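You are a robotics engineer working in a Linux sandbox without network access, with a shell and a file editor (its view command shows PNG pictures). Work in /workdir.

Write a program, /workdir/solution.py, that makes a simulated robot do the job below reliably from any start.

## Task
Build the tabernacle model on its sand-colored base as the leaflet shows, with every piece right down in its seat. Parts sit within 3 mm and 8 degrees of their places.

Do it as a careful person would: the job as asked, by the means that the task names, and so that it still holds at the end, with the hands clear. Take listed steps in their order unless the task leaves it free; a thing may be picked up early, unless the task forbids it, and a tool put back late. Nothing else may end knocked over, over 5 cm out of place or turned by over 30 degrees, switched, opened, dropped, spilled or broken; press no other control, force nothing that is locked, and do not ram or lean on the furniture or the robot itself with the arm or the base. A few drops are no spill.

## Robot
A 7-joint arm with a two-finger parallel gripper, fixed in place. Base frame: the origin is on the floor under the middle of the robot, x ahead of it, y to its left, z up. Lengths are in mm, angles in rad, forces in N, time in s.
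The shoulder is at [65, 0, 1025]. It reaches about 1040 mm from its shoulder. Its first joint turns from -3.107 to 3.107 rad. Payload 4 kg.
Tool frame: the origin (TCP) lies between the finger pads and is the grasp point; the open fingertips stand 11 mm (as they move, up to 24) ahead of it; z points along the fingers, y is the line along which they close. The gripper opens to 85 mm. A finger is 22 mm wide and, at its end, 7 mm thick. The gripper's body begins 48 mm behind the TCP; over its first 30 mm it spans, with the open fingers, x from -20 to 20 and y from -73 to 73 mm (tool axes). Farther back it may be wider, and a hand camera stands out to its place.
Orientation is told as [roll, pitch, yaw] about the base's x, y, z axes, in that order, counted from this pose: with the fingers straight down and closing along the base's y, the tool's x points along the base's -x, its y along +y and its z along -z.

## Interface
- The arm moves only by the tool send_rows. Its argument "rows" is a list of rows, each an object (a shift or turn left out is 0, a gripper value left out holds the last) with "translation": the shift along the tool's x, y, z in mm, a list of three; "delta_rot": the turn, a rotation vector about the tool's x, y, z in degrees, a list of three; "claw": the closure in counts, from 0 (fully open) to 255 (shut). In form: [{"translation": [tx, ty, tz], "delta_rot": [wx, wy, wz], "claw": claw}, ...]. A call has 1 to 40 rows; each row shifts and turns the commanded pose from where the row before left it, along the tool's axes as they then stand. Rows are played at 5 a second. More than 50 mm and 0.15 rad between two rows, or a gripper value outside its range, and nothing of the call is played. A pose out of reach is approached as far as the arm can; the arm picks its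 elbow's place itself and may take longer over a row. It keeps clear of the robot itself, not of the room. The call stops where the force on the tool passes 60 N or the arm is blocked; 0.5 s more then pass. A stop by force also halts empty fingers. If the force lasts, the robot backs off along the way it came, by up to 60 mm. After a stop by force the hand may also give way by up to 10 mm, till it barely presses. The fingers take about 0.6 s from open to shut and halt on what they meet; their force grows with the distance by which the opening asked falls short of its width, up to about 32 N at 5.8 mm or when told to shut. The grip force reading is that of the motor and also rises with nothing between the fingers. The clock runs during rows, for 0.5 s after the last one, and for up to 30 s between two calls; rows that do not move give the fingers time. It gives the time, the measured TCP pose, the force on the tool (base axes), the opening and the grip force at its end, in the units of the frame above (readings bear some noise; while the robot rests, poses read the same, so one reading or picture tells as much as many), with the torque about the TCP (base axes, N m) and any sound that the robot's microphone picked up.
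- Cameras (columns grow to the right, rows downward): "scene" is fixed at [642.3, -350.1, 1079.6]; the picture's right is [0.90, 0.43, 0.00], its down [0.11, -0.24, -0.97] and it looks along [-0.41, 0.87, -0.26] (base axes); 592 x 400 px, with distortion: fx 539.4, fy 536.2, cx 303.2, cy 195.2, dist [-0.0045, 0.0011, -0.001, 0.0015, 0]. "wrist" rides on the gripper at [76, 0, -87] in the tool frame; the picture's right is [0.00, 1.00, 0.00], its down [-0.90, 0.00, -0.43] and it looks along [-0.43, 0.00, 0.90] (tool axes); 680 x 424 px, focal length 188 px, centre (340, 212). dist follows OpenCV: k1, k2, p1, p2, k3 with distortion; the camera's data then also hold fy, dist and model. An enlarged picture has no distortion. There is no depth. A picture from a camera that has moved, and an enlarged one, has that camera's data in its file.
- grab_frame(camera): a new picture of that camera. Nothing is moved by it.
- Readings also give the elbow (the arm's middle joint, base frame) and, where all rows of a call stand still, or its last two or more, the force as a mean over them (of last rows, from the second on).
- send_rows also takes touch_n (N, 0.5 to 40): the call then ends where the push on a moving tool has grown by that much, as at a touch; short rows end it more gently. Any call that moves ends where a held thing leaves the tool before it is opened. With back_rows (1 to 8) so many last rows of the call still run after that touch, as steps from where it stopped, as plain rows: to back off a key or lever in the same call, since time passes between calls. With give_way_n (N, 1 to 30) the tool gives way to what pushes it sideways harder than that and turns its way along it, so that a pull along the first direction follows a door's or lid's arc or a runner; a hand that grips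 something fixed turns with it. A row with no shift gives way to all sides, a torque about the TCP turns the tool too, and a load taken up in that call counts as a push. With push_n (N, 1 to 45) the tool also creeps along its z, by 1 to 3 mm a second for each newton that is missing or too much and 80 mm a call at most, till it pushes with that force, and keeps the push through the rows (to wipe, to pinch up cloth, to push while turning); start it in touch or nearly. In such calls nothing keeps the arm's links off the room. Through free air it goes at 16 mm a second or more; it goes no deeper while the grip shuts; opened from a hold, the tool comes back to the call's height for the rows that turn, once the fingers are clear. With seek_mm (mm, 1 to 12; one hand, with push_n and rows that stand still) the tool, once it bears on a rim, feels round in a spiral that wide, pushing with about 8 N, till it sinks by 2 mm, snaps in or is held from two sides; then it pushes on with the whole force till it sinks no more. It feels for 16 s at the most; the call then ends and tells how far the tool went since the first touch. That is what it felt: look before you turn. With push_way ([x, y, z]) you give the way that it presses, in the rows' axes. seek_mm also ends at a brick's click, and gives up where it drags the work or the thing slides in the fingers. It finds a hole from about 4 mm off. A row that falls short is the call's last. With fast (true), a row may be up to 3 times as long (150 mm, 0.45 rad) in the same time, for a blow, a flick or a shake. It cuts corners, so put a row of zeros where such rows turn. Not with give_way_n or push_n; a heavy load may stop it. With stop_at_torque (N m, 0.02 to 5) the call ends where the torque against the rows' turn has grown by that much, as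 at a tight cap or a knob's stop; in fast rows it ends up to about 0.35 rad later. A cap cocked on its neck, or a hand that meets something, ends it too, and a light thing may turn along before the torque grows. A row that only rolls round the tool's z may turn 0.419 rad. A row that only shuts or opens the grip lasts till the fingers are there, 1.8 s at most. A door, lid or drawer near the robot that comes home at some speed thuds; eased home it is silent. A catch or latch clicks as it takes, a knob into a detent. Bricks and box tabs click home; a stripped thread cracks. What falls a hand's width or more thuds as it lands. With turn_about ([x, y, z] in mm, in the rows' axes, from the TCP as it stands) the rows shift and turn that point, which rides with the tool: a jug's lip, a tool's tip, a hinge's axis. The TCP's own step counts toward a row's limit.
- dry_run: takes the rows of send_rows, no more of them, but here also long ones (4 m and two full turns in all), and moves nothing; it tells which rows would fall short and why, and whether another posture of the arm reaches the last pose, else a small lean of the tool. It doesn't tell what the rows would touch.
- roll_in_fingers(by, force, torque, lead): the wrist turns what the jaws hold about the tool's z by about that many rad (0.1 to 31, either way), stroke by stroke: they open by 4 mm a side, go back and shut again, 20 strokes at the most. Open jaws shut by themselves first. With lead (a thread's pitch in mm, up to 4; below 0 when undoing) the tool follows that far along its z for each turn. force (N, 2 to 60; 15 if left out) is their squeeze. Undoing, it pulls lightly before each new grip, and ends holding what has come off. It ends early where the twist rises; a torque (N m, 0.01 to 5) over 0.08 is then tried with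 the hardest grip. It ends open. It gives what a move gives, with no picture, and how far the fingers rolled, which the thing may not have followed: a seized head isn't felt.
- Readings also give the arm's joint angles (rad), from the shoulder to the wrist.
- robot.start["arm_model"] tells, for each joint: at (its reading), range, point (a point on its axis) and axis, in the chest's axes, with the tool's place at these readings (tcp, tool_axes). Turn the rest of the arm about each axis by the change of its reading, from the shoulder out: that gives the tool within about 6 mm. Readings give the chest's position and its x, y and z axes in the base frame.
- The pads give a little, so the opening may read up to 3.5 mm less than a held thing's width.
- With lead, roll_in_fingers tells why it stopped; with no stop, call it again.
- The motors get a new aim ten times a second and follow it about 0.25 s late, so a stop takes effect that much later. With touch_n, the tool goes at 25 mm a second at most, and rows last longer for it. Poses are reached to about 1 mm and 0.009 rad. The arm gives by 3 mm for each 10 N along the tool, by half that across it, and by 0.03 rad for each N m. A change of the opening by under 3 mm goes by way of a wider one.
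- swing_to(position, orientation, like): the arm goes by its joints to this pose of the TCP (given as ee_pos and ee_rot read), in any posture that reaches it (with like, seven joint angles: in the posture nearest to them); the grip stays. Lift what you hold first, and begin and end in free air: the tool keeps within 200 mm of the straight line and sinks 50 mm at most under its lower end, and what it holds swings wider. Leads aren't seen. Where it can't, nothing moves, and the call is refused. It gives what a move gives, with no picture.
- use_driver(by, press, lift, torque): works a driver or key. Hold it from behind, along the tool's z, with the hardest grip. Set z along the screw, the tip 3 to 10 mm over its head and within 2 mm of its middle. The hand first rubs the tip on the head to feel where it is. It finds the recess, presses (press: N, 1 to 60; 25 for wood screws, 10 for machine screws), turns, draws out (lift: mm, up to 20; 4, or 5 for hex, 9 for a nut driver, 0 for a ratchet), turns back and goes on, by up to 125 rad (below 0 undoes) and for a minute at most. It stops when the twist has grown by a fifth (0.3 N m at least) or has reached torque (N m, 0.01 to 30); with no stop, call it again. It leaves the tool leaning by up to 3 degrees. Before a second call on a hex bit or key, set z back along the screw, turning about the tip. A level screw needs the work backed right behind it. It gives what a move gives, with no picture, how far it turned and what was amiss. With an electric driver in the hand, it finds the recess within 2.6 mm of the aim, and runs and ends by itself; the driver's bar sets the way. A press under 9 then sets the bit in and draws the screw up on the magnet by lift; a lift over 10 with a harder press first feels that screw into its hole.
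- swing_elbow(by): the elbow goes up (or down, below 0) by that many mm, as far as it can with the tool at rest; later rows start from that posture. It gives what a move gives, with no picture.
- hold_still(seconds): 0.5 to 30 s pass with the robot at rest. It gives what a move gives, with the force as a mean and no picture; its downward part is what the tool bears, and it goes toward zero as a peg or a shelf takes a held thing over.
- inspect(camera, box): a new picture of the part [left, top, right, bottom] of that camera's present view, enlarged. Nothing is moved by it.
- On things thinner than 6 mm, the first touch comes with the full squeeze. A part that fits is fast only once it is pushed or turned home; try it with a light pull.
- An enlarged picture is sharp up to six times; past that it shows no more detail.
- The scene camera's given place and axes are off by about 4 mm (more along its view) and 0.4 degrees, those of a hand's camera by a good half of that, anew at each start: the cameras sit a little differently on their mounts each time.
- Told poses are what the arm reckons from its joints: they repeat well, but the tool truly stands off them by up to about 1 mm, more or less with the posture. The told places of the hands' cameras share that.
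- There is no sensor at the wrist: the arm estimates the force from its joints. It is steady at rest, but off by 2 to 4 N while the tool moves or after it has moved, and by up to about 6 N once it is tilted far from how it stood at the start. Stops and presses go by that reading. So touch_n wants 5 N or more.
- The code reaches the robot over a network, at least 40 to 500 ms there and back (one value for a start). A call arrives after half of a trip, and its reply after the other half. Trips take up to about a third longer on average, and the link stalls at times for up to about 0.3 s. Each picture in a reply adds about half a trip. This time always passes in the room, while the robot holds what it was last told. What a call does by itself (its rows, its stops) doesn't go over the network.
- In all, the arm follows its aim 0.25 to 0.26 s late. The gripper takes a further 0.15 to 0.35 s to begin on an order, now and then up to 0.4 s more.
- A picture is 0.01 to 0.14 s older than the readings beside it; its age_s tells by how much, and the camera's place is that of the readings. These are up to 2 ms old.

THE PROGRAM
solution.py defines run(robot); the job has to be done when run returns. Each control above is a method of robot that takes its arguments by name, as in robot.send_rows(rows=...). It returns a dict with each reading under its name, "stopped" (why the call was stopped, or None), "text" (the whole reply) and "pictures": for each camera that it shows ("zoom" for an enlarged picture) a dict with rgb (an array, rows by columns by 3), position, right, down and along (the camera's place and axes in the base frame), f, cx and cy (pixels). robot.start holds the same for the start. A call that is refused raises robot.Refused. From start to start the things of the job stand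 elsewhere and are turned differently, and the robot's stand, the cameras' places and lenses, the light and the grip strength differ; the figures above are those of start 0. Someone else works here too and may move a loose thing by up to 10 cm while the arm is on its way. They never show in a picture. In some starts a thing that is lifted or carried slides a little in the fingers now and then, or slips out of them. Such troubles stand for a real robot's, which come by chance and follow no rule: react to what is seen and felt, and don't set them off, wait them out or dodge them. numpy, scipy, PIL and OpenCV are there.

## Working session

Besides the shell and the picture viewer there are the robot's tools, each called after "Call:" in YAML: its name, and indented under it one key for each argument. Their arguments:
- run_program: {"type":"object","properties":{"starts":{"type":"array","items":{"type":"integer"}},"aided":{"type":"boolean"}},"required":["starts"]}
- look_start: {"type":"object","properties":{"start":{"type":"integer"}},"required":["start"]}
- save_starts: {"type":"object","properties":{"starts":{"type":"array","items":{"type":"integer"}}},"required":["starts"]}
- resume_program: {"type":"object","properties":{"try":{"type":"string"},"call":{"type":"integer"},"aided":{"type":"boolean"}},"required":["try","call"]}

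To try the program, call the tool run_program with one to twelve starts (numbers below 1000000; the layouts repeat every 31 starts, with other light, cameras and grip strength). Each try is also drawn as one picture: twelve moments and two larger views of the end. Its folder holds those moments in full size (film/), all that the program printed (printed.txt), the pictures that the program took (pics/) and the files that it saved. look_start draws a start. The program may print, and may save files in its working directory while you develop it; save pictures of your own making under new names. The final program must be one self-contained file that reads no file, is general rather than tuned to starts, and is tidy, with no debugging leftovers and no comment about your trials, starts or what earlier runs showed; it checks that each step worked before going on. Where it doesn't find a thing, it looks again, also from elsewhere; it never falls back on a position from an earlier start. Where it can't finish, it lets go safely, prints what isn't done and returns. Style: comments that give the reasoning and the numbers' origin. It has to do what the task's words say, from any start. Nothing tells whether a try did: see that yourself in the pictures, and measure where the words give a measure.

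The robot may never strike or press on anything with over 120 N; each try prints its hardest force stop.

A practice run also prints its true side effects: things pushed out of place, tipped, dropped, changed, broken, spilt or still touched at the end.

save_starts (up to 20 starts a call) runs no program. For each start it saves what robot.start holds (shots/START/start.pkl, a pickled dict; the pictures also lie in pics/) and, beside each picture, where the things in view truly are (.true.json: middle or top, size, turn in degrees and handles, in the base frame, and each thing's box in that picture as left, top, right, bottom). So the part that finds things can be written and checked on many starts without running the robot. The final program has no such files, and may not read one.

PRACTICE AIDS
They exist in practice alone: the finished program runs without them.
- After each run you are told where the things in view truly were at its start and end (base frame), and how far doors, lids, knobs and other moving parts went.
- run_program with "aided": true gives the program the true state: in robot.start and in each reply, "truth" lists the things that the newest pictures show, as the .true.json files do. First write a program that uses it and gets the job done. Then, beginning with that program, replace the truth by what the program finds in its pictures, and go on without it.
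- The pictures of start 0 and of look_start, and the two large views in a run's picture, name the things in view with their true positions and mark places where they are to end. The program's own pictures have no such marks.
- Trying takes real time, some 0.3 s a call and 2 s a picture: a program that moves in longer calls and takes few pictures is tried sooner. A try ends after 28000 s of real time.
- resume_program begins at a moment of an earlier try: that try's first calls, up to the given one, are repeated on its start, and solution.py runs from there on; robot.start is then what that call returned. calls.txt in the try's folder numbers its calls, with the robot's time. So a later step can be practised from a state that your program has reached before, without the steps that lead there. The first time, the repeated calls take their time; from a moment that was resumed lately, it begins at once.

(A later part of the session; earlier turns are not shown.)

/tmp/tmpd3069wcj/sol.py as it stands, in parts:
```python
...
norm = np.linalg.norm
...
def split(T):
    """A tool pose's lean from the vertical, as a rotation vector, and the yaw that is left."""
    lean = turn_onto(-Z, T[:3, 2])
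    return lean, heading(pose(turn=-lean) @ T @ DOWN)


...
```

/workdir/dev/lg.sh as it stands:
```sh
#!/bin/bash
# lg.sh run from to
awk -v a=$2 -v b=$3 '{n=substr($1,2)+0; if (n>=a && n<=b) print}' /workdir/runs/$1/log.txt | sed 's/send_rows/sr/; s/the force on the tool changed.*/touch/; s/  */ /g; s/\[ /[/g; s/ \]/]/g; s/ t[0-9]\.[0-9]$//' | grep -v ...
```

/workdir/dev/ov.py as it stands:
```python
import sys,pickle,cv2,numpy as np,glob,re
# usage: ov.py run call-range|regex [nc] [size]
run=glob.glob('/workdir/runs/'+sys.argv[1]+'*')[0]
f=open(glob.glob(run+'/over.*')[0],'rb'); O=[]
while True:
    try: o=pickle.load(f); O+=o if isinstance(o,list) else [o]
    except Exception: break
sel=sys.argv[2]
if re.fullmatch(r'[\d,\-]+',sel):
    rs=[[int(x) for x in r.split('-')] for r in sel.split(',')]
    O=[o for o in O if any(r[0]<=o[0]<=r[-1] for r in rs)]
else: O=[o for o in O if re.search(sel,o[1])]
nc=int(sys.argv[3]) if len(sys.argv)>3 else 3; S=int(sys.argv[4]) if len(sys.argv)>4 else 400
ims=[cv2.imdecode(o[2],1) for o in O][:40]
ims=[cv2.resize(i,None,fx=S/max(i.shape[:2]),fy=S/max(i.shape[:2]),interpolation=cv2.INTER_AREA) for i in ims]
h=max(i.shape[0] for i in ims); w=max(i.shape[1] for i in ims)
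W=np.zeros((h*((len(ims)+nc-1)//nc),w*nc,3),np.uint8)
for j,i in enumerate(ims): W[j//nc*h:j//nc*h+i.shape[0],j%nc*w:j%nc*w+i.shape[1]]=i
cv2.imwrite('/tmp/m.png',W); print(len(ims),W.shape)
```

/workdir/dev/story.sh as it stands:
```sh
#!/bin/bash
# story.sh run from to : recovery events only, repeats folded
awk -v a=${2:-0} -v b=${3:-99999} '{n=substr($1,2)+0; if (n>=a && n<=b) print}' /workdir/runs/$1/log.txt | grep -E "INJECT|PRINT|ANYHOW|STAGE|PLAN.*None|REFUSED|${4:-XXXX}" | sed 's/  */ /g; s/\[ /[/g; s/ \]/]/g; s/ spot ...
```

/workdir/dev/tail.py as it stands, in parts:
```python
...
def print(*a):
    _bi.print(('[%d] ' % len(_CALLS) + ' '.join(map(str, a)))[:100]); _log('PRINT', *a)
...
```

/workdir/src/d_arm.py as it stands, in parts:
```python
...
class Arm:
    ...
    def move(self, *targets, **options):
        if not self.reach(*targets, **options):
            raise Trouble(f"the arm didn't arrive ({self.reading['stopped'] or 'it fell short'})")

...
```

View /tmp/m.png

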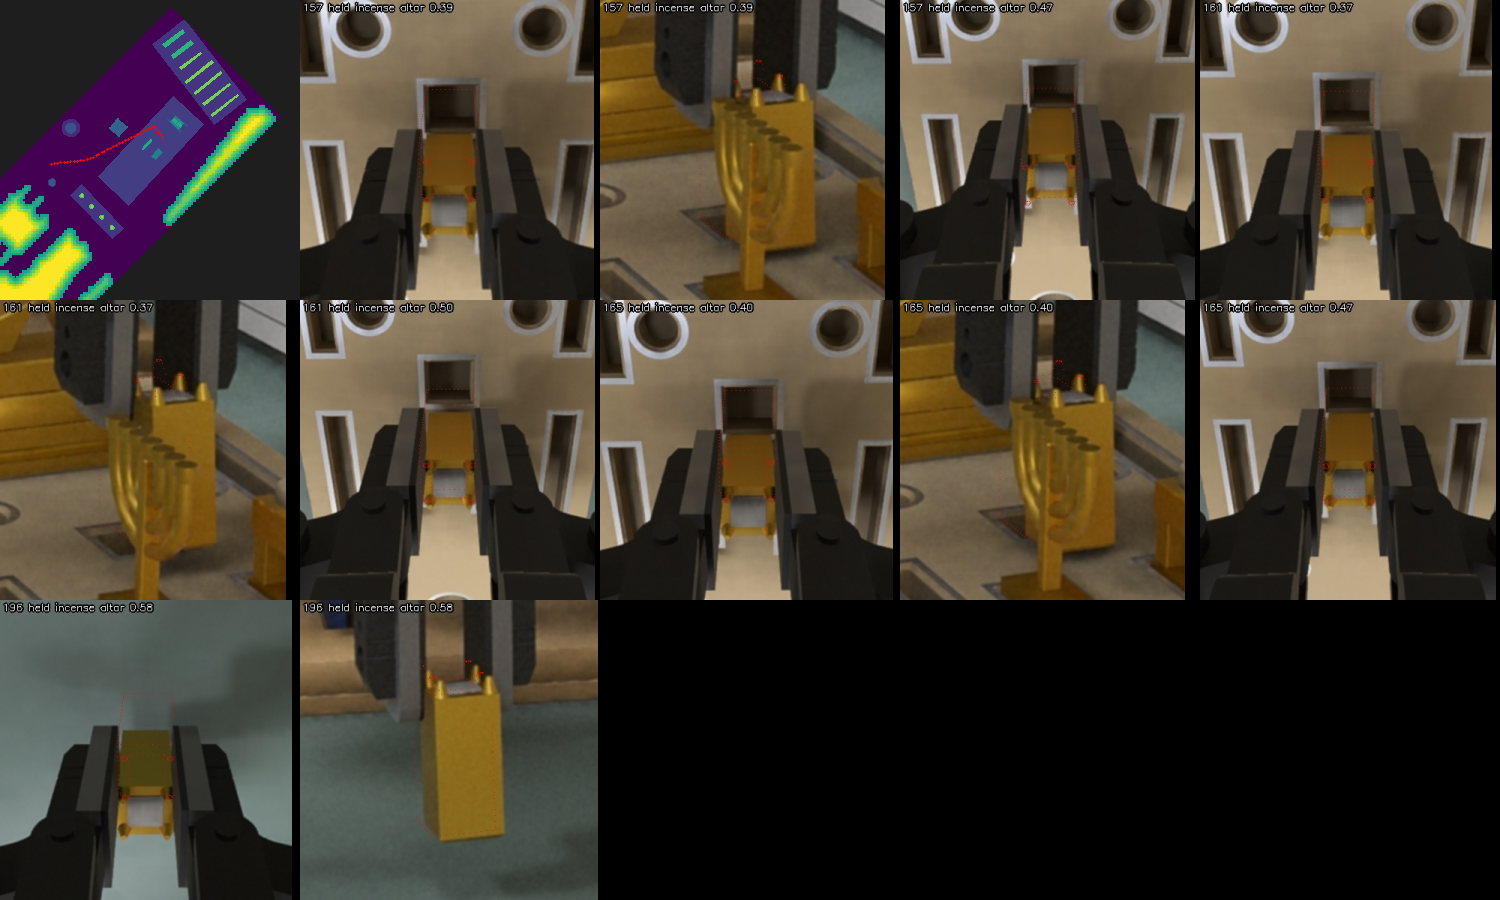

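```bash
cd /workdir/dev; cat > t_slide.py <<'E'
import glob,re,numpy as np
S=[];n=0;C=[]
for f in sorted(glob.glob('/workdir/runs/0[12][0-9]_start*/log.txt')):
    if not re.search(r'/0(1[7-9]|2\d)_',f): continue
    L=open(f).read().split('\n'); fresh=False
    for l in L:
        if 'ROUTE' in l: fresh=True
        m=re.search(r'held (.*?) (0\.\d\d) \d+ dfoot \[(.*?)\] drot \[(.*?)\]',l)
        if m and fresh:
            fresh=False; n+=1; d=np.array([float(x) for x in m.group(3).split()]); r=np.array([float(x) for x in m.group(4).split()])
            if np.linalg.norm(d)>4 or float(m.group(2))<.5: S.append((f.split('/')[-2],l.split()[0],m.group(1),m.group(2),d.round(1).tolist(),round(r[1],1)))
print(n,len(S))
for s in sorted(S,key=lambda s:-s[4][2]): print(*s)
E
python3 t_slide.py
```

```text
771 19
019_start16 [263] pillar 0.78 [4.8, 0.0, 16.9] 1.9
018_start13 [151] lampstand 0.49 [5.5, -0.2, 16.0] 4.6
019_start16 [182] incense altar 0.80 [-0.0, 0.2, 13.7] -0.1
019_start2 [253] pillar 0.82 [3.2, -0.1, 13.7] 1.9
020_start34 [157] incense altar 0.39 [0.1, 0.3, 12.6] -0.0
019_start19 [756] long wall 0.66 [-2.0, 0.1, 12.0] -0.1
019_start4 [324] veil 0.73 [-0.3, 0.1, 8.8] -0.4
020_start34 [369] veil 0.76 [-0.4, 0.4, 8.0] 1.9
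019_start19 [685] long wall 0.79 [1.6, 0.3, 7.5] 2.6
019_start19 [664] short wall 0.77 [0.2, -0.0, 6.5] -0.8
018_start6 [913] long wall 0.78 [-0.0, 0.1, 6.0] 2.2
020_start34 [501] short wall 0.80 [-0.1, 0.3, 5.4] -0.1
018_start1 [700] long wall 0.69 [-1.2, 0.4, 5.3] -1.3
017_start9 [293] bronze altar 0.84 [-0.2, -0.3, 5.1] 1.1
020_start38 [61] ark chest 0.80 [-0.1, 0.2, 4.8] -0.1
018_start12 [505] door screen 0.76 [-0.1, 0.2, 4.5] -0.0
018_start6 [860] short wall 0.83 [-2.3, -0.2, 3.9] 0.6
017_start9 [437] long wall 0.79 [1.6, -0.2, 3.8] 1.5
018_start6 [285] lampstand 0.13 [0.2, 0.4, 0.3] -0.0
```

```bash
cd /workdir/dev; python3 - <<'E'
import subprocess,cv2,numpy as np
a=[]
for r,s in (('020_start68','413-420,779'),('020_start44','463,532')):
    subprocess.run(['python3','ov.py',r,s,'4','380']); a.append(cv2.imread('/tmp/m.png'))
w=max(x.shape[1] for x in a); cv2.imwrite('/tmp/m.png',np.vstack([np.pad(x,((0,0),(0,w-x.shape[1]),(0,0))) for x in a]))
E
grep -h "ANYHOW" ../runs/020_start68/log.txt | awk '$5>0.4' | sed 's/  */ /g' | head -20
```

```text
12 (1140, 1520, 3)
8 (760, 1520, 3)
[413] ANYHOW long wall 0.44 mid [354.01 760.1 743.24] up [-0. 1. 0.] spot [351.36 748.95 754.81] t11.9
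[420] ANYHOW long wall 0.48 mid [352.64 759.93 743.18] up [ 0. -1. 0.] spot [233.2 769.88 754.81] t10.6
[779] ANYHOW long wall 0.83 mid [340.89 758.75 743.24] up [ 0. -1. 0.] spot [366.27 741.93 754.81] t14.4
[826] ANYHOW long wall 0.78 mid [340.92 758.39 743.24] up [-0. -1. 0.] spot [319.17 735.19 754.81] t12.6
[847] ANYHOW long wall 0.47 mid [351.24 781.35 743.24] up [-0. -1. -0.] spot [323.39 673.28 754.81] t14.3
[854] ANYHOW long wall 0.64 mid [339.74 767.21 743.22] up [-0. -1. -0.] spot [318.43 735.33 754.81] t14.0
```

View /tmp/m.png

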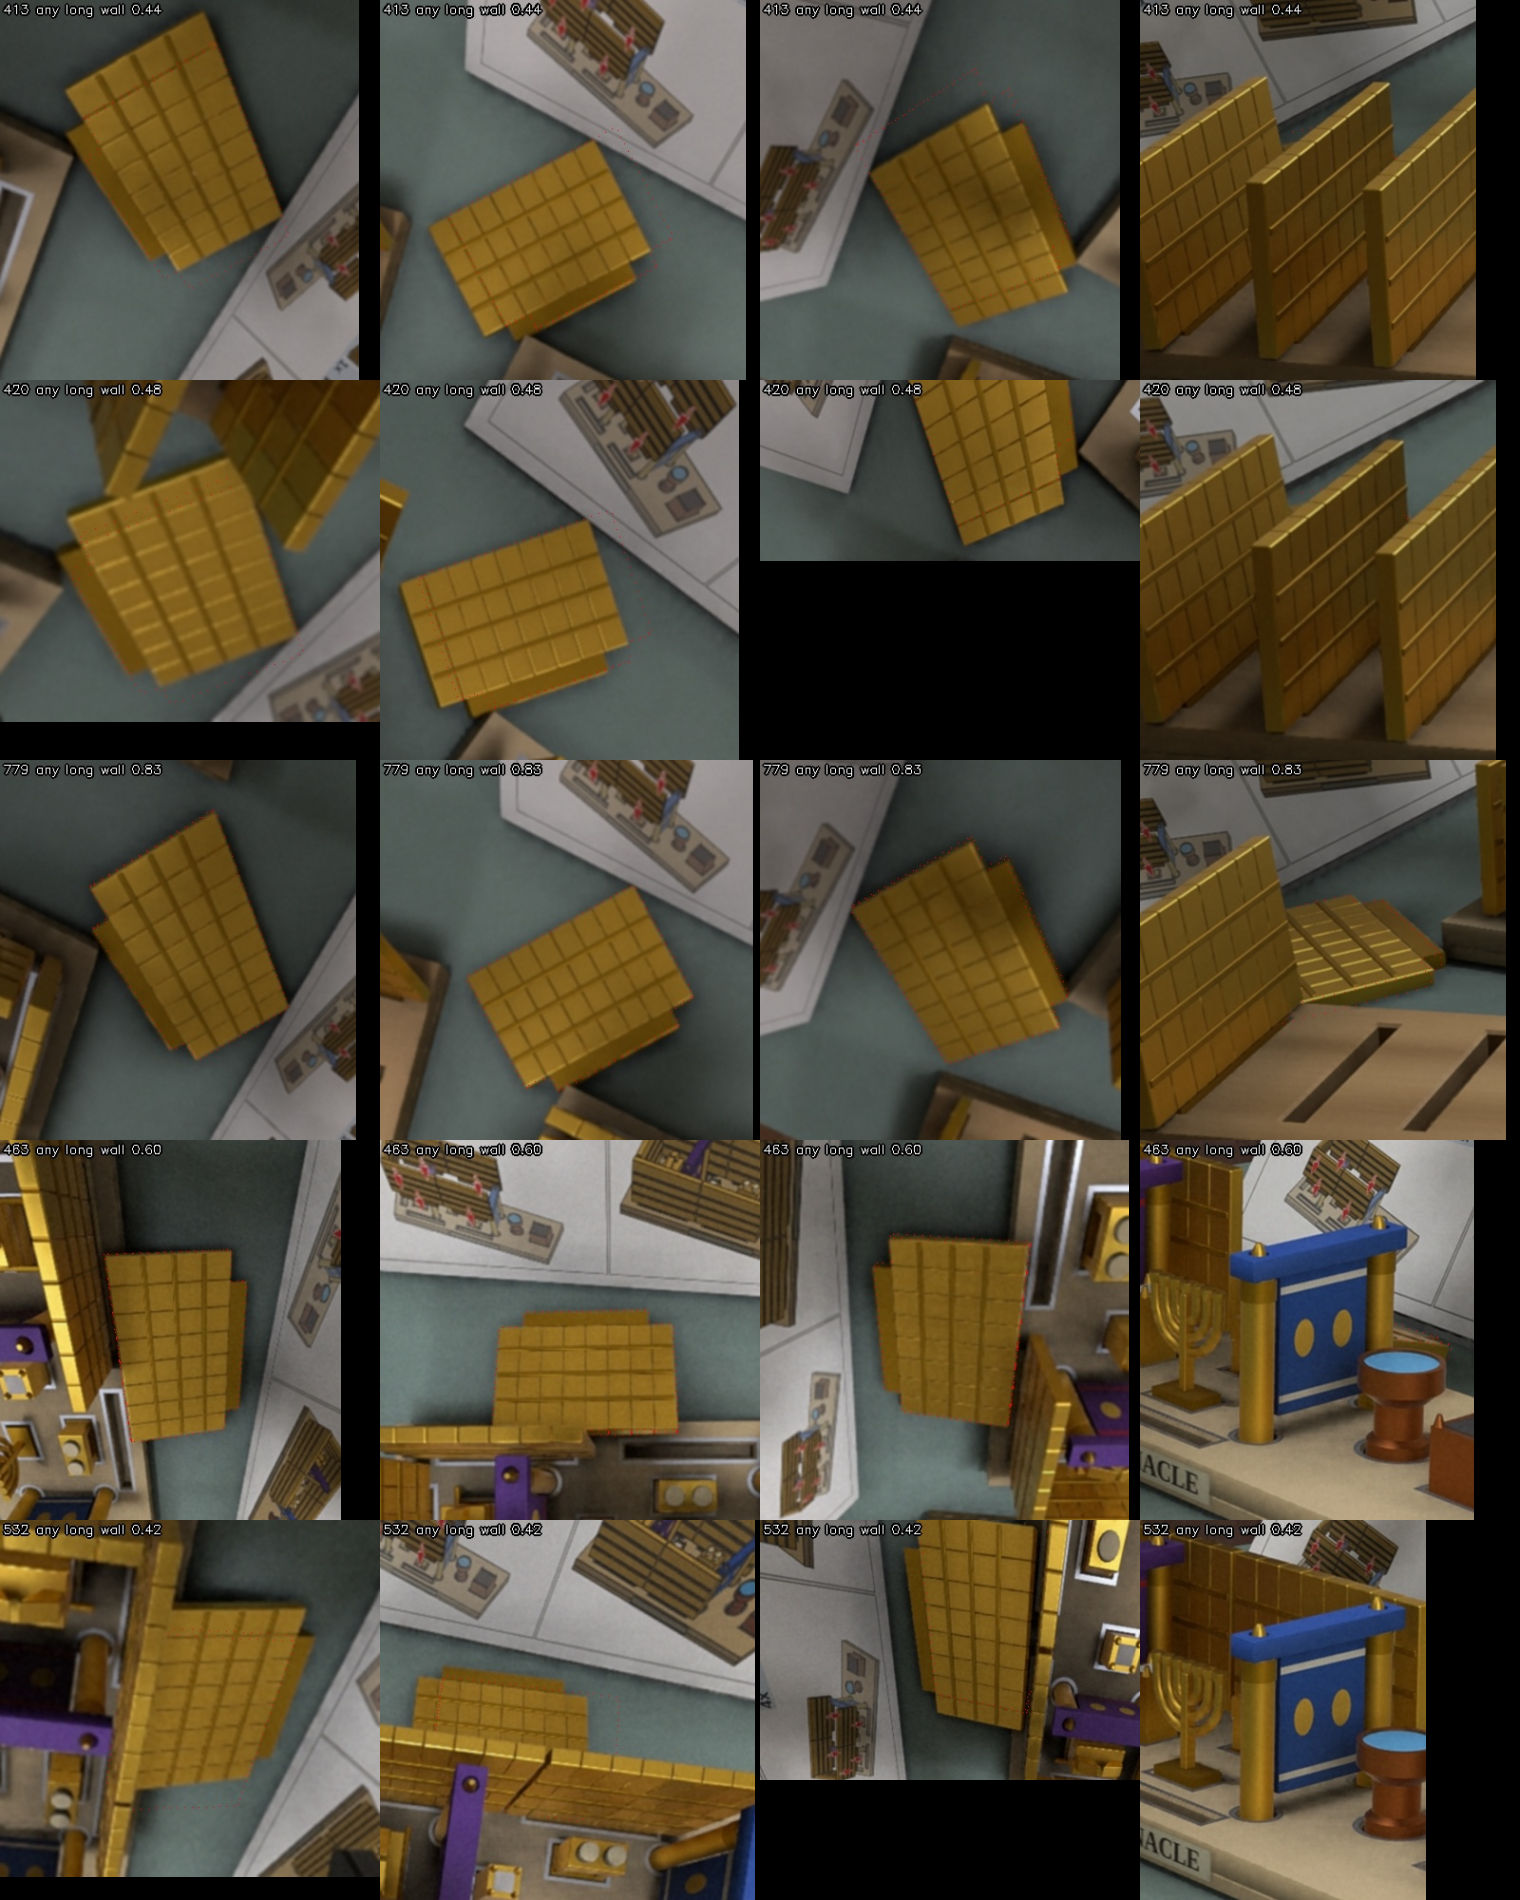

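```bash
cd /workdir/dev; ls -d ../runs/0{1[2-9],20}_start* | wc -l; grep -H "PRINT.*held thing left" ../runs/0{1[2-9],20}_start*/log.txt | sed "s/.*runs.//; s/.log.txt//; s/the arm didn't arrive//; s/: the held.*//"; grep -H "PRINT" ../runs/020*/log.txt | grep -v "injected" | sed "s/.*runs.//; s/.log.txt//" | cut -c1-200 | grep -E "start40|start43|start45"; ./lg.sh 020_start40 438 450
```

```text
49
013_start1:[244] PRINT bronze altar:  (stopped in row 8
013_start5:[156] PRINT pillar:  (stopped in row 13
013_start5:[549] PRINT long wall:  (stopped in row 19
013_start9:[313] PRINT short wall:  (stopped in row 7
018_start1:[438] PRINT laver foot:  (stopped in row 23
018_start12:[176] PRINT ark chest:  (stopped in row 15
018_start6:[1037] PRINT long wall:  (stopped in row 2
019_start4:[37] PRINT ark chest:  (stopped in row 14
019_start46:[802] PRINT laver foot:  (stopped in row 19
020_start34:[314] PRINT veil:  (stopped in row 27
020_start40:[444] PRINT laver basin: the arm didn't arrive (stopped in row 11: the arm was blocked (arm near the robot's body); the commanded pose is now the measured one)
020_start43:[147] PRINT incense altar: the fingers closed to 0.0 mm instead of 16
020_start43:[154] PRINT incense altar: it isn't where it was
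020_start45:[398] PRINT long wall: it isn't where it was
020_start45:[432] PRINT long wall: it isn't where it was
[438] sr 17 {} [334.0, 253.5, 886.0] F [0.3, 2.3, -0.6] w 85.2 q357 [0.2, -0.2, 0.2] 
[440] sr 17 {} [403.0, 331.5, 915.4] F [-0.6, 1.5, -1.3] w 85.2 q357 [0.5, -0.6, -1.0] 
[442] ANYHOW laver basin 0.78 mid [407.37 321.67 750.89] up [0. 0. -1.] spot [410.07 324.79 755.09]
[442] misfit [131.53 -5.9 179.99] [43.98 -123.96 -5.9]
[442] PLAN laver basin None
[442] PLAN laver basin cost 13.0 w30 tilt 120 slide -1 lean 0.0/0.0 t8.3 rt1447 [407.37 321.67 762.19]
[442] STAGE slants 60 30 up [-0. -0. -1.] [-1. 0. 0.] centre [-0.71 0. 6.43] to [343.36 337.68 755.18]
[443] sr 16 {} [380.6, 297.7, 1053.7] F [0.3, 0.3, 0.1] w 85.2 q357 [0.3, -0.1, 0.1] 
[444] sr 19 {} [386.7, 313.3, 951.7] F [2.6, 2.3, 0.9] w 42.4 q357 [0.7, 0.5, -1.2] stopped in row 11: the arm was blocked (arm near the robot's body)
[444] PRINT laver basin: the arm didn't arrive (stopped in row 11: the arm was blocked (arm near the robot's body); the commanded pose is now the meas
[445] sr 3 {} [386.6, 313.4, 951.7] F [2.1, 2.4, 1.0] w 49.6 q357 [0.7, 0.5, -1.2] 
[446] sr 4 {} [386.6, 313.4, 951.7] F [2.4, 2.4, 1.0] w 49.6 q357 [0.7, 0.5, -1.2] 
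[447] sr 12 {} [375.3, 466.7, 1049.7] F [0.7, 0.6, 0.1] w 85.2 q357 [0.1, -0.1, 0.1] 
[448] base 0.60 798 [-0.39 0.19 -0.26 -0.22 0.02 -0.02]
[448] misfit [131.81 -5.9 179.99] [44.41 -124.11 -5.9]
[448] PLAN laver basin None
[448] PLAN laver basin cost 13.0 w30 tilt 120 slide -1 lean 0.0/0.0 t7.3 rt1478 [407.37 321.67 762.19]
[448] STAGE slants 60 30 up [-0. -0. -1.] [-1. 0. 0.] centre [-0.71 0. 6.43] to [265.67 417.67 755.18]
[449] sr 8 {} [381.2, 297.5, 1054.7] F [1.5, 0.6, -0.8] w 85.2 q357 [0.2, -0.0, 0.1] 
[450] sr 21 {} [394.8, 330.8, 818.6] F [1.1, 2.6, -0.1] w 42.0 q357 [0.7, 0.4, -2.2] 
```

```bash
cd /workdir/dev; python3 ov.py 020_start45 374-440 7 220; ./story.sh 020_start45 350 520 "match"
```

```text
18 (660, 1540, 3)
[351] INJECT long wall 11 24
[373] ANYHOW long wall 0.47 mid [334.79 582.11 800.7] up [0.91 -0.01 -0.4]
[380] ANYHOW long wall 0.61 mid [327.69 593.44 801.8] up [-0.94 -0.01 -0.3]
[380] PLAN long wall None t0.0
[380] STAGE slants 49 60 up [-0.94 -0.01 -0.3] [0. 0. 1.] centre [-40. 0. 42.] to [249.69 413.44 739.1]
[383] match long wall 0.63 [306.98 620.83 814.49 49.05 100.92 -34.8] moved [1.57 -0.3] t0.4
[398] match long wall 0.38 [249.16 416.64 739.14 0.04 0.08 -45.6] moved [-0.53 3.2] t0.9
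[398] PRINT long wall: it isn't where it was
[414] ANYHOW long wall 0.85 mid [249.82 415.45 776.9] up [0. -0. -1.]
[414] PLAN long wall None t0.0
[414] STAGE slants 45 45 up [-0. 0. -1.] [1. 0. 0.] centre [-0. 0. 11.] to [276.51 388.75 789.6]
[417] match long wall 0.69 [250.23 415.34 814.72 69.36 166.03 0.1] moved [0.49 -0.0] t0.3
[428] PLAN long wall None t0.0
[428] STAGE slants 45 45 up [1. 0. 0.] [0. 0. 1.] centre [0. 0. 73.4] to [627.82 409.45 739.1]
[432] PRINT long wall: it isn't where it was
```

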